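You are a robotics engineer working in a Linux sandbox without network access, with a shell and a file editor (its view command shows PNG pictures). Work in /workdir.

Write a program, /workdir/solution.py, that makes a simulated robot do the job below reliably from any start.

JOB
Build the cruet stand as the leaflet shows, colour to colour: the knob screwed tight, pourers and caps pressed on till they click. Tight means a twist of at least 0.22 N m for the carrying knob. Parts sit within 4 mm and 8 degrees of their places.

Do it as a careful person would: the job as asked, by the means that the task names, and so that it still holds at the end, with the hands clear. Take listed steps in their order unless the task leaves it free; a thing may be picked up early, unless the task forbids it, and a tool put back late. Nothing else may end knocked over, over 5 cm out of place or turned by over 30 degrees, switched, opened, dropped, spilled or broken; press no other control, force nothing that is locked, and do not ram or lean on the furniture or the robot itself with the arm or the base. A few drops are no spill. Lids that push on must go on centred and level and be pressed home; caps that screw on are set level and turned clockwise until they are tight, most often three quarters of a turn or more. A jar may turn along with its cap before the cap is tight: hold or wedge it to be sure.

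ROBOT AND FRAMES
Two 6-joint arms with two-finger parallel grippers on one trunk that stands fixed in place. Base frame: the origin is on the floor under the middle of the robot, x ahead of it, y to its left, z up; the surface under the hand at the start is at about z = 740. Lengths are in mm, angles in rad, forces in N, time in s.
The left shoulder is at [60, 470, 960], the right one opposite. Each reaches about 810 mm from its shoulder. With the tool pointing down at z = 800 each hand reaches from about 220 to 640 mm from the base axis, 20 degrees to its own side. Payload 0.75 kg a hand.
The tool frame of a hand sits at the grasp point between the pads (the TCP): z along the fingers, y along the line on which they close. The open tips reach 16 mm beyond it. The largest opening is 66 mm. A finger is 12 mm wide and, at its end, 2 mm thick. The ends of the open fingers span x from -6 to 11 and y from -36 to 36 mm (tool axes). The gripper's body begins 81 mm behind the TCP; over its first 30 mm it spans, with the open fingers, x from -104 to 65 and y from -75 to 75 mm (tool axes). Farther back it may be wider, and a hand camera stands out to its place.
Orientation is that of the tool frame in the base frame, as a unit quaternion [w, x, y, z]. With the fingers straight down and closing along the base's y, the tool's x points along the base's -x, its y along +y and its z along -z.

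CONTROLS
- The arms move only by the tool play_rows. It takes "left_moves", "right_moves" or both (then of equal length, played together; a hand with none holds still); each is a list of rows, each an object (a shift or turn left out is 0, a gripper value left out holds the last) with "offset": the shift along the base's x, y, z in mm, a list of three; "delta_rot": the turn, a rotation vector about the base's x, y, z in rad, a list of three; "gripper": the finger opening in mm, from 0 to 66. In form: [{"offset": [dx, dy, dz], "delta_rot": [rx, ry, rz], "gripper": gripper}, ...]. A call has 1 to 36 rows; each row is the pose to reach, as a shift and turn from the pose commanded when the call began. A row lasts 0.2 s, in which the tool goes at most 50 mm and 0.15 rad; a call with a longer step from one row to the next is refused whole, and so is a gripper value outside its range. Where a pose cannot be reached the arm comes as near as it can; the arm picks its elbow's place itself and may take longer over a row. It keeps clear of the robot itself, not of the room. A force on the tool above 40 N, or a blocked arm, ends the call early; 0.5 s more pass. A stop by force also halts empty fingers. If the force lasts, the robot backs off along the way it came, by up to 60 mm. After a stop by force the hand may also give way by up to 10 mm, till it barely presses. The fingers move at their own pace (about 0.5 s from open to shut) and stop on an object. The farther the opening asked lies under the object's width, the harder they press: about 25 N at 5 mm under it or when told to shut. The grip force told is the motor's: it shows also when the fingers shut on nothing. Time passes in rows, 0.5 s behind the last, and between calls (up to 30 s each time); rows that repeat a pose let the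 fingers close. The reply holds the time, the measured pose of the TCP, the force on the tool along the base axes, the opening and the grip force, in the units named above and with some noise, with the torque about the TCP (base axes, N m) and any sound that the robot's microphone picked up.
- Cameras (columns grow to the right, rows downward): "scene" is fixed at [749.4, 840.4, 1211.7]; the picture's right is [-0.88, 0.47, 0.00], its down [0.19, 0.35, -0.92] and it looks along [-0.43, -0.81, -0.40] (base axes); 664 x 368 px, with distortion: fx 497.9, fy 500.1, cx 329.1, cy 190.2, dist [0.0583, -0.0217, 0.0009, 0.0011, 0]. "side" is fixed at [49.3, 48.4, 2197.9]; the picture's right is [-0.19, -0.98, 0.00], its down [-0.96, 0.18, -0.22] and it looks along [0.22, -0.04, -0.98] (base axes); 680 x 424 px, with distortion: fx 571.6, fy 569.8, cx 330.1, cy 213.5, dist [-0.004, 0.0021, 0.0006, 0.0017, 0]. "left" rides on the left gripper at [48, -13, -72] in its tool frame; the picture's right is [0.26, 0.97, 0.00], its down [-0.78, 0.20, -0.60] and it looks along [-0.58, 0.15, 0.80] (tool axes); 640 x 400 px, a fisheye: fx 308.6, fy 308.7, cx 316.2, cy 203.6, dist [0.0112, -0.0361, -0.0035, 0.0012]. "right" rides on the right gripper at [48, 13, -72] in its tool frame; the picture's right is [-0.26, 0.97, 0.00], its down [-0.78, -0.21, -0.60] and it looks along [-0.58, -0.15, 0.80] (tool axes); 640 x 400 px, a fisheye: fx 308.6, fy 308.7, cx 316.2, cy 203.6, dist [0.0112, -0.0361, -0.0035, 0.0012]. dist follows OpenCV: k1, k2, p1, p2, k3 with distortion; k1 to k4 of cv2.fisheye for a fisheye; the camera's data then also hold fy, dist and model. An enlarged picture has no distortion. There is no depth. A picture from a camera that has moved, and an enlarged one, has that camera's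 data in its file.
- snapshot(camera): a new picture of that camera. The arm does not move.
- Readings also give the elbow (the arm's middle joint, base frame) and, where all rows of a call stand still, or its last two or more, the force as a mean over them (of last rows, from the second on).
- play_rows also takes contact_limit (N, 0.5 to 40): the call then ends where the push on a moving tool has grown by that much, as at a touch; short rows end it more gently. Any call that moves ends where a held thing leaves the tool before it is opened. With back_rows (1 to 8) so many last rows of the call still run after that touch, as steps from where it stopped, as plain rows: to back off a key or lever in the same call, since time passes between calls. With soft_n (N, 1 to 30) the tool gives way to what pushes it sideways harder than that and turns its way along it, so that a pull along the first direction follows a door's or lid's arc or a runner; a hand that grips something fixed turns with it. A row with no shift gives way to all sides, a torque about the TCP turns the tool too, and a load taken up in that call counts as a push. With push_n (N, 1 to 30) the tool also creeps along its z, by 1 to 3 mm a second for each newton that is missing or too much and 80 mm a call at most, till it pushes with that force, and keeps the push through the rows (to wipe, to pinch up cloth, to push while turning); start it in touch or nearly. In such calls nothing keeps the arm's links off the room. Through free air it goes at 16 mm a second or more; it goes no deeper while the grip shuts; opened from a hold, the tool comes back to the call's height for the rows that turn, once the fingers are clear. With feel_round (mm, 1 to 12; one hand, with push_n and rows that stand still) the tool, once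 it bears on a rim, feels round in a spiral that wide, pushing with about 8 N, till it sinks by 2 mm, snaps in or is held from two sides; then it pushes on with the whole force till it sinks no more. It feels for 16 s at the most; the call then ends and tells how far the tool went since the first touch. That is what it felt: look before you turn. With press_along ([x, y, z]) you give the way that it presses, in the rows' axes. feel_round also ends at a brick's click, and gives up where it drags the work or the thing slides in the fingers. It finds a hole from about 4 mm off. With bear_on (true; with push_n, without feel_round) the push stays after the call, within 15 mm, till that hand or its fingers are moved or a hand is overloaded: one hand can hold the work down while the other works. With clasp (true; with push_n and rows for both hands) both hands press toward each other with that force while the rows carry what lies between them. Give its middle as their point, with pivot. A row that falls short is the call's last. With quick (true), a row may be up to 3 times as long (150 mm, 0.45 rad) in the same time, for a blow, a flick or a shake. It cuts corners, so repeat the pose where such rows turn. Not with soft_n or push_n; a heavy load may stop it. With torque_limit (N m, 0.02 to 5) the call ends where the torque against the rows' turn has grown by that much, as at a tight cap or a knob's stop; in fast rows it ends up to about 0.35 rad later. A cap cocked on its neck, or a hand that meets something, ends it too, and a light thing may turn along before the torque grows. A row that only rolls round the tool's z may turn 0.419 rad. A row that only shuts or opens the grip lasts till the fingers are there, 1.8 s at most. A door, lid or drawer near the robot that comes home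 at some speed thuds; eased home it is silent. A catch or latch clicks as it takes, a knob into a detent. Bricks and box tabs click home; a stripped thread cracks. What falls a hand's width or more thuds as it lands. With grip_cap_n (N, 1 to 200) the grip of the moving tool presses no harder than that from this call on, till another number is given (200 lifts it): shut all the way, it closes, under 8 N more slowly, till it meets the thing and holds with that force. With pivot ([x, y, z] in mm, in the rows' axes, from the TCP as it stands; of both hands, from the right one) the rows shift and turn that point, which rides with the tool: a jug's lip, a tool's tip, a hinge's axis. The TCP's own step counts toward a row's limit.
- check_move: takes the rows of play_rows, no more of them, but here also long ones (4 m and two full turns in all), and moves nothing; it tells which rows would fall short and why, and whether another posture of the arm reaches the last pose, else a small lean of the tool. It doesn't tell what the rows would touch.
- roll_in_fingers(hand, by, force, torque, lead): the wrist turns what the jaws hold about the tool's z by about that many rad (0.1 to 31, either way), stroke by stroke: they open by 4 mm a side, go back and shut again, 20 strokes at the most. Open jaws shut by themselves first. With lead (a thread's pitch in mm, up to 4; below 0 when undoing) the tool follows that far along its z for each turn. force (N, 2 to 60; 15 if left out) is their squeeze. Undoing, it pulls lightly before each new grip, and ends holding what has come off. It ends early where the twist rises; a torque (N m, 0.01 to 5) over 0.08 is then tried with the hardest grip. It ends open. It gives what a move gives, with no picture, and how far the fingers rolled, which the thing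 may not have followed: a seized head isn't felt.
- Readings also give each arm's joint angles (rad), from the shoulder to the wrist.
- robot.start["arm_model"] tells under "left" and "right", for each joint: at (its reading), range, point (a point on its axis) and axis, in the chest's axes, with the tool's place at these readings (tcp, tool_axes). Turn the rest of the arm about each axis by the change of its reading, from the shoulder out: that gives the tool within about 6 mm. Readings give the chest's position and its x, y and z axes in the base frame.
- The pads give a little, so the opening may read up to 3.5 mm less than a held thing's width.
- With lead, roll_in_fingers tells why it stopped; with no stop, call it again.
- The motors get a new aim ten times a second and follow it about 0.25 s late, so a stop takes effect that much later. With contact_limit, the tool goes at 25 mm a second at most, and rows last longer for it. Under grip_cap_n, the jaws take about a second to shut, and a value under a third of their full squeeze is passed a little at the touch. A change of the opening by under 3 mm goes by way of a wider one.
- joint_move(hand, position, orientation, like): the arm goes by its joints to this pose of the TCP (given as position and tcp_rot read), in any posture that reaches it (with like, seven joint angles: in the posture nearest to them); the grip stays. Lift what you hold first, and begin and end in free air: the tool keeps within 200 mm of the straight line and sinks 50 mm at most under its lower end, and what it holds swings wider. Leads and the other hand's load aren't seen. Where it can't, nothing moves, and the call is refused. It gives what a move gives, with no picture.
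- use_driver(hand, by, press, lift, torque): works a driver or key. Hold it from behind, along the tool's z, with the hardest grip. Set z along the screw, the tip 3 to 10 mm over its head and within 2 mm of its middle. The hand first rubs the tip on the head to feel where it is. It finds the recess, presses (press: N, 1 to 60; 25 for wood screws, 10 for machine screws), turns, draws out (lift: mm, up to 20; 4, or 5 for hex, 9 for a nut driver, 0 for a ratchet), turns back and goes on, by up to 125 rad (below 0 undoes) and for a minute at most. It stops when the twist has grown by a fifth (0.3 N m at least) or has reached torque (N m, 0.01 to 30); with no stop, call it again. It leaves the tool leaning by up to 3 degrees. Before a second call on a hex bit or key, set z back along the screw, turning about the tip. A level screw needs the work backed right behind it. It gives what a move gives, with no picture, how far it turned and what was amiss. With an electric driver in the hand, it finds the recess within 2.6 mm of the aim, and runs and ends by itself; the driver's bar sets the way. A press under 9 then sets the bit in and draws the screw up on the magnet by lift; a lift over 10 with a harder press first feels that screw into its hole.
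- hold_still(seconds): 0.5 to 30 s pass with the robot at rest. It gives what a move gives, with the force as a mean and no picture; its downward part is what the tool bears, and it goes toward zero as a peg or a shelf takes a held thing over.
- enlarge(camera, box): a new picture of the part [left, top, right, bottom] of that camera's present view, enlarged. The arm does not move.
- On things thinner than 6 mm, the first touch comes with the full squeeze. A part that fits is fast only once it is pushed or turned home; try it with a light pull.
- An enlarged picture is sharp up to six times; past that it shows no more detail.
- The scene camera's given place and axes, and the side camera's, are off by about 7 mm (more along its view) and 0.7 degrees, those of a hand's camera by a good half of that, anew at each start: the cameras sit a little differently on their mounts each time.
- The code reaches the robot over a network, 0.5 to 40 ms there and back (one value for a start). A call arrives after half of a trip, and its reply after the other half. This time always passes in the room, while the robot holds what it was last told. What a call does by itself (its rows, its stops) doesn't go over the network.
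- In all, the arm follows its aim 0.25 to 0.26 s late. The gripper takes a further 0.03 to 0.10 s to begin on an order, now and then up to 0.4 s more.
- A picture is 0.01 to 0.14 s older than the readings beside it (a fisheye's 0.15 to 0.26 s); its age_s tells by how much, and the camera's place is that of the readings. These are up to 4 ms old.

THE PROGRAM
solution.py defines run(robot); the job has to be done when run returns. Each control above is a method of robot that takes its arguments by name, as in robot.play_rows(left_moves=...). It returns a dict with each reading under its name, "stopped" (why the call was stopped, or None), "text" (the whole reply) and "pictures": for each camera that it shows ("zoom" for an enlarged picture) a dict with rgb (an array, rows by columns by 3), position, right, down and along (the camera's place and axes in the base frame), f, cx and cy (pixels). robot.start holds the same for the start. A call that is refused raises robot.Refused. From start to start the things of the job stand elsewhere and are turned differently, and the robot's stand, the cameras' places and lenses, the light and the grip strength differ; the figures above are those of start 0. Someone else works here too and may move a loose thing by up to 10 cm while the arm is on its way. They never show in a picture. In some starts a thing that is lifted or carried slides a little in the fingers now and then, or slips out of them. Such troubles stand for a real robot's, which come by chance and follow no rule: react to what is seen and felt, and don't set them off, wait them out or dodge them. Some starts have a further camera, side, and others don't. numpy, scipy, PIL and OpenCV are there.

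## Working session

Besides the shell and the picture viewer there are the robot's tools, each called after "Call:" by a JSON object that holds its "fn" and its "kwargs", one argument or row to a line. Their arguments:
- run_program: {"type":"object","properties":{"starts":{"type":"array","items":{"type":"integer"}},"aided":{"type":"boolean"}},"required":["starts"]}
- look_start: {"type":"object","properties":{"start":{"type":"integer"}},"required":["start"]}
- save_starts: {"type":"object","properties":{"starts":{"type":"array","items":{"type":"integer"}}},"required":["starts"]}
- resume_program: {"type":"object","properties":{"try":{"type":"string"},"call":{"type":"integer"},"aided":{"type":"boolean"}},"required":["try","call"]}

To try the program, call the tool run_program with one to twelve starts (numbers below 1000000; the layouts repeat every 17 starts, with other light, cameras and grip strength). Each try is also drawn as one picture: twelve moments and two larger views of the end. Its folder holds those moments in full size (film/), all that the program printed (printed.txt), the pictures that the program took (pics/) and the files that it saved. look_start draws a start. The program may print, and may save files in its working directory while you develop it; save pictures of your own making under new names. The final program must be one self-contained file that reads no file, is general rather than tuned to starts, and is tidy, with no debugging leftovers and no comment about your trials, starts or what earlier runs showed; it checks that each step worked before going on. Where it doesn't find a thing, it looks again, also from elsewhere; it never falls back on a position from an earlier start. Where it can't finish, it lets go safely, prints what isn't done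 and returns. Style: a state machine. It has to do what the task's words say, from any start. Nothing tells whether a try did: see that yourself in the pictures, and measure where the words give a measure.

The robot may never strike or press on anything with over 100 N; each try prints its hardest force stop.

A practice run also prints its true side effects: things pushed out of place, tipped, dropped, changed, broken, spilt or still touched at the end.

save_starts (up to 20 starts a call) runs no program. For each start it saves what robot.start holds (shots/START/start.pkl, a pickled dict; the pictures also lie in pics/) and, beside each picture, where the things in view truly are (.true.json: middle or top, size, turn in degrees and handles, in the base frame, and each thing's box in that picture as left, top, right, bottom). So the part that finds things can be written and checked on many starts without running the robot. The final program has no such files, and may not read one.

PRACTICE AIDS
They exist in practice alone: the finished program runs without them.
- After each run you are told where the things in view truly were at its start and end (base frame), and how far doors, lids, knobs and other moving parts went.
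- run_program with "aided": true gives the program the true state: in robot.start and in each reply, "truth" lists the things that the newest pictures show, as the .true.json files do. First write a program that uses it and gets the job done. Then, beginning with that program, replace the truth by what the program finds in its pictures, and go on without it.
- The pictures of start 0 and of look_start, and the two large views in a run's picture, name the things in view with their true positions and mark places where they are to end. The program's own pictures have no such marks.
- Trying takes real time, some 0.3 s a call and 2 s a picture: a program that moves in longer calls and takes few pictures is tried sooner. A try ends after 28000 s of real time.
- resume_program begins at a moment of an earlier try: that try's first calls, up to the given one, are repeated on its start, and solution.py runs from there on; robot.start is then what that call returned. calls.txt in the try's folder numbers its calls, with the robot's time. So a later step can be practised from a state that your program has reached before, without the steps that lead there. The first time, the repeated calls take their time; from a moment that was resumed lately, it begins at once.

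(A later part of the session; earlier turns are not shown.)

```bash
cd /workdir; ls runs | tail -20; df -h . | tail -1
```

```text
025_start264
025_start265
025_start266
025_start267
026_start268
026_start269
026_start270
026_start271
027_start272
027_start273
027_start274
027_start275
027_start276
027_start277
027_start278
027_start279
027_start280
027_start281
027_start282
027_start283
/dev/vda        252G   30G   53G  36% /
```

```bash
cd /workdir; wc -l src/*.py; cat src/h_job.py
```

```text
   108 src/a_head.py
   136 src/b_arm.py
   257 src/b_shapes.py
    67 src/b_zparts.py
   197 src/c_view.py
   122 src/c_zfit.py
   209 src/d_rig.py
   239 src/e_find.py
   106 src/f_scene.py
   415 src/g_plan.py
   642 src/h_job.py
  2498 total
# --------------------------------------------------------------------------- the job

IN_HAND = np.array([4, 4, 6, 0.1, 0.1, 0.05])
LEVEL = np.array([4, 4, 6, 0.002, 0.002, 0.05])
STANDING, LYING = np.array([3, 3, 0.4, 0.002, 0.002, 0.05]), np.array([2, 2, 0.4, 0.05, 0.05, 0.05])
FIXED = np.array([2, 2, 0.01, 0.002, 0.002, 0.01])
PRESSED = ("pourer", "cap")
SEEN = 0.3  # the least match of a thing that is where it is thought to be
MOST_SETBACKS = 12  # for one part
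PITCH = 1.25  # of the thread
SEATED_TWIST, TIGHT_TWIST, AMPLE_TWIST = 0.2, 0.22, 0.34  # N m


class State(Enum):
    SURVEY = auto()
    SEARCH = auto()
    CHOOSE = auto()
    LOOK = auto()
    REACH = auto()
    GRASP = auto()
    SET_DOWN = auto()
    CARRY = auto()
    ALIGN = auto()
    INSERT = auto()
    PRESS = auto()
    START_THREAD = auto()
    SCREW = auto()
    TIGHTEN = auto()
    RELEASE = auto()
    COME_BACK = auto()
    CHECK = auto()
    INSPECT = auto()
    RECOVER = auto()
    GIVE_UP = auto()
    END = auto()


class Lost(Setback):
    """A thing is not where it was thought to be."""

    def __init__(self, body):
        super().__init__(f"the {body} is not to be seen")
        self.body = body


class Job:
    """The state machine. Each state is a method of the same name that returns the next state."""

    def __init__(self, robot):
        self.rig = Rig(robot)
        self.state = State.SURVEY
        self.scene = self.planner = None
        self.steps = []
        self.step = self.part = None  # the step of the leaflet in hand, and its part
        self.move = None  # that step, or one that puts the part down in between
        self.arm = self.rig.arms[0]
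        self.pick = self.place = None  # stances of the hand
        self.in_the_way = []  # what will have been built when a part that is moved early is needed
        self.views = []
        self.trouble = None
        self.setbacks = self.searches = self.doubts = self.inspections = 0

    def run(self):
        while self.state is not State.END:
            DEV.state(self)  # DEV
            try:
                self.state = getattr(self, self.state.name.lower())()
            except Setback as trouble:
                print(f"Setback: {trouble}")
                DEV.log("SETBACK", trouble)  # DEV
                self.trouble, self.state = trouble, State.RECOVER

    # ----- moving

    def joints(self, arm, tool):
        q = arm.ik(tool, lenient=True)
        if q is None:
            raise Blocked(f"the {arm.name} arm cannot reach that far")
        return q

    def travel(self, arm, tool, opening=None):
        q = self.joints(arm, tool)
        if norm(q - arm.q) > 0.03 or opening is not None and abs(opening - arm.opening) > 2:
            widest = max(arm.opening, opening or 0)
            self.rig.glide(arm, self.planner.route(arm, q, widest, self.planner.other_limbs(arm)), grip=opening)

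    def park(self, arm):
        if norm(posture(arm, PARKED) - arm.q) > 0.1:
            self.travel(arm, arm.fk(posture(arm, PARKED)))

    def park_both(self):
        for arm in sorted(self.rig.arms, key=lambda arm: -arm.tool[2, 3]):
            self.park(arm)

    def go_alone(self, arm, tool, opening=None):
        """Travel; the other arm is parked first if it is in the way."""
        if not self.planner.crowded(arm, self.joints(arm, tool)):
            with suppress(Blocked):
                return self.travel(arm, tool, opening)
        self.park(self.rig.other(arm))
        return self.travel(arm, tool, opening)

    def lift(self, arm, rise):
        """Raise the hand by so much, or as far as the arm goes straight up."""
        self.rig.glide(arm, [self.planner.shaft(arm, arm.q, np.arange(5, rise + 1, 5))], GENTLE)

    def nearest_arm(self, point):
        return min(self.rig.arms, key=lambda arm: (bool(arm.held), norm(point - arm.shoulder)))

    def has_grip(self):
        return abs(self.arm.opening - self.pick.width + 1) < 3.5

    def let_go(self):
        self.rig.relax(self.arm)
        self.arm.held = None
        self.rig.set_fingers(max(self.pick.width, self.arm.opening) + RELEASE_OPENING, self.arm)

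    def hold(self):
        """The hand's present stance in the frame of the part."""
        return Stance(0, self.arm, inverse(self.arm.grip), self.pick.width)

    def tool_for(self, height):
        """The tool pose that holds the part square to its place, this far above it."""
        goal, grip = self.move.goal, self.arm.grip
        rot = (self.place.tool @ grip)[:3, :3]
        rot = rot_between(rot[:, 2], goal[:3, 2]) @ rot
        if self.part.kind == "guard":
            rot = max((goal[:3, :3] @ rot_z(spin) for spin in QUARTERS), key=lambda r: r[:, 0] @ rot[:, 0])
        return frame(goal[:3, 3] + height * UP, rot) @ inverse(grip)

    def miss(self):
        """From the part's foot to its place."""
        return self.move.goal[:3, 3] - self.part.foot

    def height(self):
        return -self.miss()[2]

    def touch_force(self):
        """The upward force that tells a sinking hand that it has met something; friction makes up the rest."""
        return max(self.arm.force[2], 3) + 4

    def lower_to(self, height, most_lag=11, most_force=20):
        """Go down in short steps that also correct sideways. Tells whether the part got that low."""
        aimed = self.height()
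        while self.height() > height + 1 and self.height() - aimed < most_lag and self.arm.force[2] < most_force:
            step = min(3.5, self.height() - height + 1)
            self.rig.steer(self.arm, self.part.foot, np.r_[self.miss()[:2], -step])
            aimed -= step
            DEV.log("lower", height, "aimed", aimed, self.miss(), self.rig.reply[self.arm.name + "_force"])  # DEV
        return self.height() <= height + 1

    def close_on_part(self, tool):
        """Ease the open fingers down to this pose, or until they touch, and shut them without bearing down."""
        rig, arm = self.rig, self.arm
        rig.slide(arm, shifted(tool, 9 * UP))
        limit = self.touch_force()
        for _ in range(7):
            miss = apply(tool, PAD) - apply(arm.tool, PAD)
            DEV.log("grasp miss", miss)  # DEV
            if miss[2] > -0.7 or arm.force[2] > limit:
                break
            rig.steer(arm, apply(arm.tool, PAD), np.r_[miss[:2], max(miss[2], -4)])
        if arm.force[2] > limit - 2:
            rig.relax(arm)
        self.take_hold()

    def take_hold(self):
        arm, part = self.arm, self.part
        self.rig.set_fingers(0, arm)
        DEV.log("closed", arm.opening, arm.grip_force, self.pick.width)  # DEV
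        if not self.has_grip():
            raise Setback(f"the fingers missed the {part}")
        arm.held, arm.grip = part, inverse(arm.tool) @ part.pose
        arm.grip[1, 3] = 0

    def stroke(self, tool):
        """The parts of a clockwise stroke round the rod before and after this tool pose."""
        space = self.planner.space([self.part], self.planner.other_limbs(self.arm))
        back, forth = self.planner.sweep(Stance(0, self.arm, tool, self.pick.width), self.step.goal[:3, 3], space)
        if not back + forth:
            raise Blocked("the hand has no room to turn the knob")
        return back, forth

    def hold_afresh(self, stroke, index):
        """Open the fingers, swing them round the knob to this posture of a stroke, and shut them."""
        arm, now = self.arm, norm(stroke - self.arm.q).argmin()
        if arm.held:
            arm.held = None
            self.rig.set_fingers(self.pick.width + STROKE_OPENING, arm)
        self.rig.glide(arm, [stroke[now:index + 1] or stroke[index:now + 1][::-1]])
        self.part.pose = self.step.goal
        self.take_hold()

    # ----- looking

    def fit_part(self, spreads, views, starts, rare_starts=()):
        """Fit the part, and what else is named, from several poses. Returns the cameras' shifts."""
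        part, screens = self.part, self.scene.others(*spreads)
        before = {body: body.pose for body in spreads if body is not part}
        logged = [body.pose for body in spreads]  # DEV

        def adjust(reach=7):
            for body, pose in before.items():
                body.pose = pose
            return fit(spreads, views, screens, reach, 0.6)

        adjust(4)
        improve(part, starts, adjust, 0.75, 0.05)
        improve(part, rare_starts, adjust, 0.5, 0.05)
        shifts = adjust(4)
        DEV.look(None, views, list(spreads), screens, shifts, logged)  # DEV
        return shifts

    def expect(self, body, match):
        if match < SEEN - 0.03 * min(self.searches, 3):
            raise Lost(body)

    def both_views(self):
        """Close-ups of the part and the mouth of its place, by the working hand and by the other."""
        arm, part = self.arm, self.part
        mouth = self.step.goal[:3, 3] + min(self.step.entry, self.height() + part.height) * UP
        size = {"cruet": 75, "guard": 85, "column": 55}.get(part.kind, 38)
        middle = (part.foot + mouth) / 2
        return [self.rig.close_up(arm, (middle + part.middle) / 2, min(size, 55)),
                self.rig.close_up(self.rig.other(arm), middle, size)]

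    def fit_at_place(self, views, starts, rare_starts):
        """Fit the part and what bears it, in the terms of the first view's arm."""
        part, base = self.part, self.step.base
        spreads = {part: LEVEL if part.kind == "washer" else IN_HAND, base: FIXED}
        if part.kind in ("washer", "knob"):
            spreads[self.scene.part("collar")] = FIXED
        shifts = self.fit_part(spreads, views, starts, rare_starts)
        for body in spreads:
            body.pose = shifted(body.pose, -shifts[0])

    def measure(self):
        """Find how the part sits in the fingers, and where its place is."""
        arm, part = self.arm, self.part
        views = self.both_views()
        if not self.has_grip():
            raise Setback(f"the {part} has slipped")
        slid = [shifted(part.pose, rise * UP) for rise in (0, -7, 5, -14, -22, -32)]
        swung = [turned(pose, rot_of(angle * arm.tool[:3, 1]), apply(arm.tool, PAD))
                 for angle in (0.3, -0.3, 0.7, -0.7, 1.1, -1.1) for pose in slid[:2]]
        self.fit_at_place(views, slid[:3], slid[3:] + swung)
        if part.match < SEEN:
            raise Setback(f"the {part} cannot be made out in the fingers")
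        arm.grip = inverse(arm.tool) @ part.pose

    def follow_stand(self):
        for step in self.steps:
            if step.begun:
                step.part.pose = step.goal

    def watch(self, hover, strokes=()):
        """Bring the other hand's camera to where it sees the place past this tool pose, and look at the stand."""
        rig, planner, arm, stand = self.rig, self.planner, self.arm, self.scene.stand
        watcher, mouth = rig.other(arm), self.step.goal[:3, 3] + self.step.entry * UP
        own_sight, goal = unit(mouth - (hover @ arm.mount)[:3, 3]), self.joints(arm, hover)
        lane = np.vstack([*planner.route(arm, goal, arm.opening, []), *strokes])[::3]
        probes = mouth + np.vstack([ring(6, z, 6) for z in (0, 13, 20)])
        stance = planner.viewpoint(watcher, mouth, probes, (190, 240, 300),
                                   lambda sight: 0.2 + norm(cross(sight, own_sight)),
                                   planner.limbs(arm, arm.q) + planner.limbs(arm, goal), lane)
        DEV.log("watch", DEV.desc(stance))  # DEV
        self.travel(watcher, stance.tool, OPEN)
        view = rig.close_up(watcher, stand.foot + 50 * UP, 115)
        seen = stand.at(stand.pose)
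        fit({seen: UPRIGHT}, [view], self.scene.others(stand), 6, 0.1)
        DEV.look("stand", [view], [seen], self.scene.others(stand), None, [stand.pose])  # DEV
        self.expect(stand, seen.match)
        stand.pose = upright(seen)
        self.follow_stand()

    def look_round(self, arm, go):
        """Wide views of the arm's half of the table; go(q) takes the arm to each posture."""
        views = []
        for row in SURVEY:
            with suppress(Blocked):
                go(posture(arm, row))
                views.append(self.rig.picture(arm, WIDE_BOX))
        go(posture(arm, PARKED))
        return views

    def look_closer(self, centre):
        """Wide views into the corners round a place."""
        views = []
        for spot in np.r_[centre[:2], TABLE_Z] + ring(125, 15, 5) @ rot_z(self.searches):
            arm = self.nearest_arm(spot)
            with suppress(Blocked):
                self.park(self.rig.other(arm))
                stance = self.planner.viewpoint(arm, spot, spot + ring(25, 0, 8), (300, 360), lambda sight: -sight[2])
                self.travel(arm, stance.tool, OPEN)
                views.append(self.rig.picture(arm, WIDE_BOX))
        return views

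    # ----- states

    def survey(self):
        """Look at the whole table, work out the arms' errors from that, and find everything."""
        rig, views = self.rig, []
        for arm in rig.arms:
            rig.swing(arm, posture(arm, PARKED))
        for arm in rig.arms:
            views += self.look_round(arm, lambda q: rig.swing(arm, q))
        points = calibrate(rig.arms, views)
        for arm in rig.arms:
            arm.gain = TABLE_COLOUR / Evidence([v for v in views if v.arm is arm]).table_colour()
        self.scene = Scene(views, points)
        DEV.survey(self, views, points)  # DEV
        self.planner = Planner(rig, self.scene)
        self.steps = leaflet_steps(self.scene)
        return State.CHOOSE

    def search(self):
        """Look the table over again, and find what has moved or is missing."""
        rig, scene, views = self.rig, self.scene, []
        self.park_both()
        for arm in rig.arms:
            if not arm.held:
                views += self.look_round(arm, lambda q: self.travel(arm, arm.fk(q), OPEN))
        for body in (self.part, scene.stand) if self.searches else ():
            if body and body.pose is not None:
                views += self.look_closer(body.middle)
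        self.searches += 1
        evidence = Evidence(views)
        if not self.arm.held:
            scene.find_trays(evidence)
        if scene.stand.pose is None or not scene.confirm(scene.stand, evidence):
            for step in self.steps:
                if step.begun:
                    step.part.pose = None
            scene.find([scene.stand], evidence)
            if scene.stand.pose is None:
                raise Lost(scene.stand)
        self.follow_stand()
        loose = [step.part for step in self.steps if not step.begun and step.part is not self.arm.held]
        scene.find([part for part in loose if part.pose is None or not scene.confirm(part, evidence)], evidence)
        DEV.survey(self, views, None)  # DEV
< truncated 1 character >       return State.CARRY if self.arm.held else State.CHOOSE

    def choose(self):
        """Take up the next step; but first fetch out what the built stand would shut in."""
        waiting = [step for step in self.steps if not step.done]
        if not waiting:
            return State.INSPECT
        if self.scene.stand.pose is None:
            raise Lost(self.scene.stand)
        self.step, self.in_the_way = self.planner.next_step(self.steps, self.setbacks // 2)
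        self.part = self.step.part
        missing = [step.part for step in waiting if step.part.pose is None]
        if self.part in missing or missing and len(waiting) == len(self.steps) and not self.searches:
            raise Lost(missing[0])
        return State.COME_BACK if self.step.begun else State.LOOK

    def look(self):
        """Look at the part from near by."""
        part, arm = self.part, self.nearest_arm(self.part.middle)
        probes = apply(part.pose, part.skin[::1 + len(part.skin) // 20])
        stance = self.planner.viewpoint(arm, part.middle, probes, (220, 280, 340),
                                        lambda sight: 1 - abs(abs(sight @ part.axis) - 0.75))
        self.go_alone(arm, stance.tool, OPEN)
        self.views = [self.rig.close_up(arm, part.middle, part.radius + 25)]
        starts = look_alikes(part) if part.kind == "cruet" and part.axis[2] < 0.5 else [part.pose]
        self.fit_part({part: STANDING if part.axis[2] > 0.9999 else LYING}, self.views, starts)
        self.expect(part, part.match)
        if part.kind == "cap":
            pose = right_way_round(part, self.views[0])
            if pose is None:
                raise Setback(f"the ends of the {part} cannot be told apart from here")
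            part.pose = pose
        return State.REACH

    def reach(self):
        """Plan the grip, bring the hand over the part and look at it once more."""
        part = self.part
        self.pick, self.move = self.planner.transfer(self.step, self.in_the_way)
        self.arm = arm = self.pick.arm
        DEV.log("pick", DEV.desc(self.pick), self.move is self.step)  # DEV
        self.go_alone(arm, shifted(self.pick.tool, 28 * UP), self.pick.width + PICK_OPENING)
        pads = apply(inverse(part.pose) @ self.pick.tool, PAD)
        self.views.append(self.rig.close_up(arm, part.middle, part.radius + 15))
        shifts = self.fit_part({part: LOOSE / 4}, self.views, [part.pose])
        self.expect(part, part.view_matches[-1])
        part.pose = shifted(part.pose, -shifts[-1])
        self.pick.tool = shifted(self.pick.tool, apply(part.pose, pads) - apply(self.pick.tool, PAD))
        return State.GRASP

    def grasp(self):
        """Take the part; one that lies flat is pinched with the fingertips on the table."""
        self.rig.heard.clear()
        self.close_on_part(shifted(self.pick.tool, -(FLOOR_GAP + 1.2) * self.scene.lies_flat(self.part) * UP))
        self.lift(self.arm, 25)
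        if not self.has_grip():
            raise Setback(f"the {self.part} has slipped")
        return State.CARRY if self.move is self.step else State.SET_DOWN

    def set_down(self):
        """Put the part down where it can be picked up better."""
        self.place = self.planner.picking(self.part, self.move.goal, self.hold(), self.planner.space())
        if self.move is self.step or not self.place:
            self.place, self.move = self.planner.putting_down(self.part, self.hold())
        self.go_alone(self.arm, self.tool_for(30))
        self.rig.slide(self.arm, self.tool_for(14))
        self.lower_to(-3, 8, self.touch_force())
        return State.RELEASE

    def carry(self):
        """Bring the part over its place."""
        step = self.step
        self.move, self.place = step, self.planner.placing(step, self.hold(), self.planner.space())
        DEV.log("place", DEV.desc(self.place))  # DEV
        if not self.place:
            raise Awry(f"the {self.part} cannot be put on as it is held")
        self.watch(self.tool_for(step.entry + 12))
        self.travel(self.arm, self.tool_for(step.entry + 26))
        return State.ALIGN

    def align(self):
        """Square the part up over its place."""
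        arm, step = self.arm, self.step
        grip = arm.grip
        self.measure()
        self.expect(step.base, step.base.match)
        if norm(arm.grip[:3, 3] - grip[:3, 3]) > 6 or angle_between(arm.grip[:3, 2], grip[:3, 2]) > 0.15:
            self.setbacks += 0.25
            return State.CARRY if self.setbacks < MOST_SETBACKS else State.GIVE_UP
        self.rig.slide(arm, self.tool_for(step.entry + 16))
        self.lower_to(step.entry + 9)
        self.measure()
        return State.INSERT

    def insert(self):
        """Lower the part into its place. Where it catches, look, lift it a little and try again."""
        step, kind = self.step, self.part.kind
        last = {"pourer": State.PRESS, "cap": State.PRESS, "knob": State.START_THREAD}.get(kind, State.RELEASE)
        gates = [step.entry] + [NECK_TOP - step.spot[2, 3]] * (kind == "guard")
        for gate in gates:
            if self.height() > gate + 12:
                self.rig.slide(self.arm, self.tool_for(gate + 9))
            for attempt in itertools.count(1):
                self.lower_to(gate - 7)
                self.measure()
                DEV.log("gate", gate, attempt, self.miss())  # DEV
                if self.height() < gate - 3.5 and norm(self.miss()[:2]) < 3.5:
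                    break
                if attempt == 4:
                    raise Setback(f"the {self.part} does not go in")
                self.lift(self.arm, gate + 10 - self.height())
                self.rig.slide(self.arm, self.tool_for(gate + 13))
        if last is State.RELEASE:
            drop = self.place.lift
            if self.height() > drop + 12:
                self.rig.slide(self.arm, self.tool_for(drop + 5))
            self.lower_to(drop if drop > 2 else -1, 14)
        return last

    def press(self):
        """Press until the part clicks, a little harder at each new attempt."""
        rig, arm = self.rig, self.arm
        if not arm.held:
            rig.heard.clear()
            self.close_on_part(shifted(self.place.tool, -self.miss()))
        for force in np.arange(5, 12 + 3 * min(self.setbacks, 2), 3):
            if not rig.clicked():
                rig.slide(arm, self.tool_for(max(0, self.height() - 2)), wrench=push(force))
                DEV.log("press", force, self.miss(), rig.reply[arm.name + "_force"])  # DEV
        return State.RELEASE

    def start_thread(self):
        """Set the knob on the thread and, bearing on it lightly, give it one stroke."""
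        self.lower_to(0, 8)
        self.step.begun = True
        back, forth = self.stroke(self.tool_for(self.height()))
        self.rig.glide(self.arm, [back[::-1]], wrench=push(2))
        self.rig.glide(self.arm, [back + forth], wrench=push(3), torque_limit=SEATED_TWIST)
        return State.RELEASE

    def screw(self):
        """Turn the knob clockwise, stroke by stroke, until it resists."""
        rig, arm, height = self.rig, self.arm, self.height()
        back, forth = self.stroke(self.place.tool)
        rig.slide(arm, self.place.tool)
        turn = (max(height, 0) + 2) / PITCH * 2 * np.pi
        for _ in range(1 + int(turn / SWEEP_STEP / len(back + forth))):
            self.hold_afresh(back + forth, 0)
            try:
                rig.glide(arm, [back + forth], torque_limit=SEATED_TWIST)
            except Resisted:
                return State.TIGHTEN
            DEV.log("stroke", len(back + forth) * 4, self.miss(), rig.reply[arm.name + "_moment"][2])  # DEV
        if height < 1.5:
            return State.TIGHTEN
        self.hold_afresh(back + forth, len(back))
        return State.RELEASE

    def tighten(self):
        """One hand may slip before the knob is tight, so both twist it, until they feel that it is."""
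        rig, opening = self.rig, self.pick.width + STROKE_OPENING
        self.let_go()
        self.park_both()
        strokes = self.planner.twisting(self.step)
        for arm, stroke in strokes.items():
            DEV.log("twister", DEV.desc(Stance(0, arm, arm.fk(stroke[0]))))  # DEV
            self.travel(arm, shifted(arm.fk(stroke[0]), 60 * UP), opening)
            rig.slide(arm, arm.fk(stroke[0]))
        backward = {arm: stroke[::-1] for arm, stroke in strokes.items()}
        idle, loaded, twist = [rig.twist(strokes)], [], 0
        while len(loaded) < 3 and twist < AMPLE_TWIST:
            idle.append(-rig.twist(backward))
            try:
                rig.set_fingers(0, *strokes)
                loaded.append(rig.twist(strokes))
            finally:
                rig.set_fingers(opening, *strokes)
            twist = max(loaded) - max(idle)
            DEV.log("twists", twist, np.round(idle, 2).tolist(), np.round(loaded, 2).tolist())  # DEV
        self.park_both()
        if twist < TIGHT_TWIST:
            raise Setback("the knob is not tight yet")
        print(f"The knob has taken a twist of {twist:.2f} N m.")
        self.step.fastened = True
        return State.COME_BACK

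    def release(self):
        self.let_go()
        self.part.pose = self.move.goal
        self.lift(self.arm, 30)
        if self.move is not self.step:
            return State.CHOOSE
        self.step.begun = True
        if self.part.kind != "knob":
            self.step.fastened = self.part.kind not in PRESSED or self.rig.clicked()
        return State.CHECK if self.step.fastened else State.COME_BACK

    def come_back(self):
        """Bring a hand over a part that is on its place, to fasten it or to look at it again."""
        step, planner = self.step, self.planner
        self.setbacks += 1
        if self.setbacks > MOST_SETBACKS:
            return State.GIVE_UP
        plan = planner.screwing if self.part.kind == "knob" else planner.pressing
        self.follow_stand()
        stance = plan(step)
        self.move, self.arm, strokes = step, stance.arm, []
        if self.part.kind == "knob":
            strokes = sum(planner.sweep(stance, step.goal[:3, 3], planner.space([self.part])), [])
        self.watch(shifted(stance.tool, 28 * UP), strokes)
        self.pick = self.place = plan(step, [self.arm])
        DEV.log("back", DEV.desc(self.place))  # DEV
        self.travel(self.arm, shifted(self.place.tool, 28 * UP), self.pick.width + STROKE_OPENING)
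        return State.CHECK

    def check(self):
        """See that the part sits in its place."""
        part, step = self.part, self.step
        stuck = [shifted(step.goal, rise * UP) for rise in np.arange(0, min(step.entry, 45) + 1, 6)]
        before = step.goal[:3, 3]
        self.fit_at_place(self.both_views(), stuck[:2], stuck[2:])
        self.place.tool = shifted(self.place.tool, step.goal[:3, 3] - before)
        DEV.log("checked", self.miss(), np.degrees(angle_between(part.axis, UP)))  # DEV
        self.expect(part, part.match)
        off, most_height = part.middle - part.at(step.goal).middle, 3.2 if step.fastened else step.entry - 3.5
        if norm(off[:2]) > 3.2 or abs(off[2]) > most_height or angle_between(part.axis, UP) > 0.12:
            raise Setback(f"the {part} does not sit in its place")
        if not step.fastened:
            return State.SCREW if part.kind == "knob" else State.PRESS
        print(f"The {part} is in its place.")
        step.done, self.setbacks, self.searches, self.doubts = True, 0, 0, 0
        self.planner.shunned.clear()
        self.follow_stand()
        return State.CHOOSE

    def inspect(self):
        """With the hands clear, look the finished stand over from both sides."""
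        rig, planner, stand = self.rig, self.planner, self.scene.stand
        topmost = [step for step in self.steps if step.part.kind in ("knob", "pourer", "cap")]
        probes, focus = np.array([step.part.middle for step in topmost]), stand.foot + 120 * UP
        for arm in (self.arm, rig.other(self.arm)):
            stance = planner.viewpoint(arm, focus, probes, (270, 330), lambda sight: 1, planner.other_limbs(arm))
            self.travel(arm, stance.tool, OPEN)
        views = [rig.close_up(arm, focus, 120) for arm in rig.arms]
        logged = [body.pose for body in [stand] + [step.part for step in topmost]]  # DEV
        spreads = {stand: FIXED, **{step.part: IN_HAND for step in topmost}}
        fit(spreads, views, self.scene.others(*spreads), 4, 0.6)
        DEV.look("inspect", views, list(spreads), self.scene.others(*spreads), None, logged)  # DEV
        self.inspections += 1
        for step in topmost if self.inspections < 3 else ():
            step.done = step.part.match > SEEN and norm(step.goal[:3, 3] - step.part.foot) < 3.5
        self.follow_stand()
        return State.END if all(step.done for step in topmost) else State.CHOOSE

    def recover(self):
        """Get clear, and decide where to take the work up again."""
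        arm, part, step = self.arm, self.part, self.step
        self.setbacks += 1
        if self.setbacks > MOST_SETBACKS:
            return State.GIVE_UP
        if not self.steps:
            return State.SURVEY
        self.planner.shun_last_choices()
        lost = self.trouble.body if isinstance(self.trouble, Lost) else None
        if arm.held and (step.begun or self.rig.clicked()):
            return State.RELEASE
        if arm.held and not self.has_grip() and arm.opening < 8:
            arm.held = None
            part.pose = frame(np.r_[part.foot[:2], TABLE_Z])
            self.rig.set_fingers(self.pick.width + RELEASE_OPENING, arm)
            return State.SEARCH
        if arm.held:
            self.lift(arm, 25)
            if lost:
                return State.SEARCH
            return State.SET_DOWN if isinstance(self.trouble, Awry) or int(self.setbacks) % 3 == 0 else State.CARRY
        if arm.grip_force > 5:
            self.let_go()
        if step and step.begun and not step.done and lost is not self.scene.stand:
            self.doubts += 1
            holds_fast = part.kind == "knob" or step.fastened and part.kind in PRESSED
            if self.doubts < 2 or holds_fast and not lost:
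                return State.CHOOSE
            step.begun, step.fastened, self.doubts = False, False, 0
        return State.SEARCH if lost or int(self.setbacks) % 3 == 0 else State.CHOOSE

    def give_up(self):
        """Put down what is held, take the hands away and say what is left."""
        if self.arm.held:
            with suppress(Setback):
                self.set_down()
            with suppress(Setback):
                self.let_go()
        if self.steps:
            with suppress(Setback):
                self.park_both()
        left = ", ".join(str(step.part) for step in self.steps if not step.done) or "the last look"
        print(f"Not done: {left if self.steps else 'the whole job'} ({self.trouble}).")
        return State.END


def run(robot):
    Job(robot).run()
```

```bash
cd /workdir; cat src/d_rig.py; cat dev/sum.sh
```

```text
# --------------------------------------------------------------------------- the robot

ROWS_PER_CALL = 36
# Paces: the tool's shift, the tool's turn and any joint's turn in one row.
FASTEST, BRISK, GENTLE = (47.0, 0.14, 0.25), (44.0, 0.132, 0.22), (12.0, 0.1, 0.15)
MOST_LAG = 0.4  # of a joint behind its aim
STEERING_GAIN = 0.7
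WIDE_BOX = [120, 0, 510, 290]
WEIGHTS = {"cruet": 1.6}  # N


class Setback(Exception):
    """Something did not go as planned."""


class Blocked(Setback):
    """There is no room for a move; nothing has moved."""


class Awry(Setback):
    """The part is held in a way that won't do."""


class Resisted(Setback):
    """A turn has met the twist that it was to stop at."""


def ease(length):
    """Shares of a way that is so many full rows long, with a soft start and end."""
    middles = np.arange(int(min(length + 3, 2 + 2 * length))) + 0.5
    speeds = np.minimum(2, np.minimum(middles, middles[::-1]))
    return speeds.cumsum() / speeds.sum()


def pose_change(before, after):
    return after[:3, 3] - before[:3, 3], vector_of(after[:3, :3] @ before[:3, :3].T)


def rows_between(linkage, before, after, pace):
    """How many rows the step between two postures takes at this pace."""
    shift, turn = pose_change(linkage.fk(before), linkage.fk(after))
    return max(np.divide([norm(shift), norm(turn), abs(after - before).max()], pace))


def push(down=0.0, twist=0.0):
    """The wrench of a downward force in N and a counter-clockwise twist in N m."""
    return np.array([0, 0, -down, 0, 0, 1000 * twist])


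class Rig:
    """The robot's calls, put in terms of joint aims and base-frame points."""

    def __init__(self, robot):
        self.robot = robot
        self.arms = [Arm(name, robot.start) for name in ("left", "right")]
        self.heard = []
        self.still = True

    def other(self, arm):
        return self.arms[arm is self.arms[0]]

    def call(self, control, **arguments):
        try:
            reply = getattr(self.robot, control)(**arguments)
        except self.robot.Refused as refusal:
            raise Blocked(f"a move was refused: {refusal}") from refusal
        for arm in self.arms:
            arm.read(reply)
            if arm.held:
                arm.held.pose = arm.tool @ arm.grip
        self.heard += re.findall("snap|pop|crack", str(reply.get("heard", "")))
        self.still = control == "hold_still"
        self.reply = reply  # DEV
        return reply

    def clicked(self):
        return self.heard[-1:] == ["snap"]

    def send(self, aims, grip=None, **options):
        """Play one call of rows; aims gives a list of joint aims for each arm that is to move."""
        for arm, own in aims.items():
            changes = [pose_change(arm.told.fk(arm.aim), arm.told.fk(aim)) for aim in own]
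            moves = [{"offset": shift.tolist(), "delta_rot": turn.tolist()} for shift, turn in changes]
            if grip is not None:
                moves[0]["gripper"] = float(min(grip, OPEN))
            options[arm.name + "_moves"] = moves
        reply = self.call("play_rows", **options)
        for arm, own in aims.items():
            arm.aim = own[-1]
            DEV.motion(arm, len(own))  # DEV
        lag = max(abs(arm.q - arm.aim).max() for arm in aims)
        if reply["stopped"] or "now the measured one" in reply["text"] or lag > MOST_LAG:
            self.renew_aims()
            raise (Resisted if "torque grew" in reply["text"] else Setback)(reply["stopped"] or "an arm fell short")

    def play(self, arm, aims, grip=None, **options):
        """Play a row for each joint aim, or several where the step to it is long."""
        rows = [arm.aim]
        for aim in aims:
            steps = np.array([rows[-1], aim])
            while max(rows_between(arm.told, *pair, FASTEST) for pair in zip(steps, steps[1:])) > 1:
                steps = np.linspace(rows[-1], aim, len(steps) + 1)
            rows += list(steps[1:])
        for batch in np.array_split(rows[1:], 1 + (len(rows) - 2) // ROWS_PER_CALL):
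            self.send({arm: batch}, grip, **options)

    def renew_aims(self):
        """After a stop the arms' aims are unknown; tell both to stay where they are, within their ranges."""
        for arm in self.arms:
            arm.aim, arm.way = arm.q, np.zeros(6)
            with suppress(Blocked):
                self.swing(arm, arm.q.clip(JOINT_LOW - SLACK, JOINT_HIGH + SLACK))

    def swing(self, arm, q):
        """Go by the joints, through free air; this also sets the aim afresh."""
        aim = q - arm.sag(q)
        pose = arm.told.fk(aim)
        self.call("joint_move", hand=arm.name, position=pose[:3, 3].tolist(),
                  orientation=np.roll(Rotation.from_matrix(pose[:3, :3]).as_quat(), 1).tolist(),
                  like=np.insert(aim * arm.signs, 2, 0.0).tolist())
        arm.aim, arm.way = aim, np.zeros(6)

    def glide(self, arm, legs, pace=BRISK, wrench=None, **options):
        """Follow lists of joint angles, making up for sag and friction."""
        if wrench is None:
            wrench = push(-WEIGHTS.get(arm.held and arm.held.kind, 0.0))
        aims, last = [], arm.q
        for leg in legs:
            path = np.array([last, *leg])
            rows = np.cumsum([0] + [rows_between(arm, *pair, pace) + 1e-6 for pair in zip(path, path[1:])])
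            for share in ease(rows[-1]) if rows[-1] > 0.02 else []:
                q = np.array([np.interp(share * rows[-1], rows, joint) for joint in path.T])
                aims.append(arm.aim_for(last, q) + arm.strain(q, wrench))
                last = q
        DEV.asked = last, wrench, None  # DEV
        self.play(arm, aims or [arm.aim], **options)

    def twist(self, strokes):
        """The arms go through their strokes together. Returns the upright twist that they then feel at their pads."""
        aims = {arm: [arm.aim_for(*pair) for pair in zip([arm.q, *stroke], [*stroke, stroke[-1]])]
                for arm, stroke in strokes.items()}
        self.send(aims)
        DEV.log("twist", *[(k, self.reply[k]) for k in self.reply if "moment" in k or "force" in k or "opening" in k])  # DEV
        return sum(arm.moment[2] + cross(arm.force, arm.tool[:3, :3] @ PAD)[2] / 1000 for arm in strokes)

    def slide(self, arm, tool, pace=GENTLE, **options):
        """Take the tool along a straight line."""
        begin = arm.tool
        shift, turn = pose_change(begin, tool)
        leg = [arm.ik(frame(begin[:3, 3] + share * shift, rot_of(share * turn) @ begin[:3, :3]), lenient=True)
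               for share in np.linspace(0, 1, 2 + int(norm(shift) / 5))[1:]]
        if any(q is None for q in leg):
            raise Setback(f"the {arm.name} arm cannot reach that far")
        self.glide(arm, [leg], pace, **options)

    def steer(self, arm, point, shift):
        """Shift a point of the tool a little; the wrist, which has least friction, corrects sideways."""
        jacobian = arm.jacobian(arm.q, point)
        fine = np.r_[shift[:2] / max(1, norm(shift[:2]) / 3), 0, 0, 0, 0]
        weighted = jacobian * np.array([1, 1, 0.15, 20, 20, 5])[:, None]
        reluctance = np.diag(np.repeat([500.0, 5.0], 3) ** 2)
        step = STEERING_GAIN * np.linalg.solve(weighted.T @ weighted + reluctance, weighted.T @ fine)
        rest = np.r_[shift[:2] - fine[:2], min(shift[2] - jacobian[2] @ step, -0.3), 0, 0, 0]
        step += np.linalg.solve(jacobian, rest)
        DEV.asked = arm.q + step, shift, point  # DEV
        self.play(arm, [arm.aim + step + arm.take_up_play(step)] * 2)

    def relax(self, arm):
        """Stay in place without pressing."""
        arm.way = np.zeros(6)
        self.play(arm, [arm.q - arm.sag(arm.q)] * 2)

    def set_fingers(self, opening, *arms):
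        self.send({arm: [arm.aim] * 2 for arm in arms}, opening)

    def picture(self, arm, box):
        if not self.still:
            self.call("hold_still", seconds=0.5)
        reply = self.robot.enlarge(camera=arm.name, box=[float(v) for v in box])
        view, other = View(arm, reply["pictures"]["zoom"]), self.other(arm)
        view.other_hand = [Body(finger_blocks(round(other.opening)) + palm_blocks(other.side), other.tool)]
        return view

    def close_up(self, arm, centre, radius):
        """An enlarged picture of a ball in the base frame."""
        local = apply(inverse(arm.tool @ arm.mount), centre)
        rim = local + ring(radius, 0, 16) @ rot_between(UP, unit(local)).T
        pixels = fisheye_pixels(arm.lens, rim)
        size = np.array(arm.lens["rgb"].shape[1::-1])
        low = np.clip(pixels.min(0), 0, size - 40)
        return self.picture(arm, np.r_[low, np.clip(pixels.max(0), low + 40, size)])


# Poses of the left hand (x, y, z, heading, lean, roll); the right hand takes their mirror images.
PARKED = (300, 420, 1030, 0, 0, 0)
SURVEY = [(470, 380, 1040, 0.1, 0.1, -0.2), (460, 170, 1000, 1.2, 0.6, 0.4),
          (520, 260, 1000, 1.3, 0.8, -0.2), (300, 50, 1020, 0.7, 0.6, 0.0),
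          (230, 230, 1050, 0.8, 0.5, 0.8), (250, -20, 1040, -0.9, 0.6, -0.4),
          (500, -10, 1050, -1.1, 0.7, 0.9), (520, 120, 1070, -1.4, 0.6, 0.9),
          (590, 390, 1010, -0.9, 0.0, 1.2), (560, 380, 1010, -1.7, 0.0, 0.2),
          (550, 380, 1060, -1.6, -0.3, 0.0), (360, 390, 1010, -1.9, -0.3, -0.2),
          (360, 390, 1040, -0.6, 0.4, 0.3), (370, 400, 1000, -1.8, 0.1, -1.0)]


def posture(arm, row):
    x, y, z, heading, lean, roll = np.multiply(row, [1, arm.side] * 3)
    return arm.told.ik(frame([x, y, z], tool_rot(heading, lean) @ rot_z(roll))) - arm.offsets


#!/bin/bash
# short summary of the newest run (or run number $1)
cd /workdir; n=${1:-$(ls runs | tail -1 | cut -c1-3)}; date
for d in runs/${n}_*; do s=${d##*start}; echo "## $d L$((s%17)) placed $(grep -c 'in its place\.' $d/printed.txt)"; grep -E "SETBACK|!!|Error|CRASH|END real|GIVE_UP" $d/log.txt | grep -vE "'heard: snap'\]|torque grew" | cut -c1-${2:-150} | head -${3:-14}; done
```

```bash
cd /workdir; grep -n "SETBACK" runs/027_start277/log.txt | cut -c1-160; wc -l runs/027_start277/log.txt
```

```text
542: 755 1107.6 SETBACK the green cap is not to be seen
558: 854 1233.9 SETBACK the fingers missed the green cap
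563: 859 1240.8 SETBACK the ends of the blue cap cannot be told apart from here
570: 981 1398.1 SETBACK the ends of the blue cap cannot be told apart from here
621:1034 1475.1 SETBACK the fingers missed the green cap
635:1047 1493.6 SETBACK the fingers missed the green cap
640:1052 1499.5 SETBACK the ends of the blue cap cannot be told apart from here
699:1209 1679.1 SETBACK the blue cap does not go in
746:1268 1727.5 SETBACK the blue cap does not go in
792:1326 1776.3 SETBACK the blue cap does not go in
813:1349 1818.2 SETBACK the fingers missed the green cap
826:1361 1835.5 SETBACK the fingers missed the green cap
879:1419 1913.6 SETBACK the fingers missed the green cap
893:1432 1933.3 SETBACK the fingers missed the green cap
898:1437 1939.1 SETBACK the red cap is not to be seen
952:1578 2113.1 SETBACK the fingers missed the green cap
966:1591 2132.7 SETBACK the fingers missed the green cap
981:1606 2156.7 SETBACK the fingers missed the green cap
1025 runs/027_start277/log.txt
```

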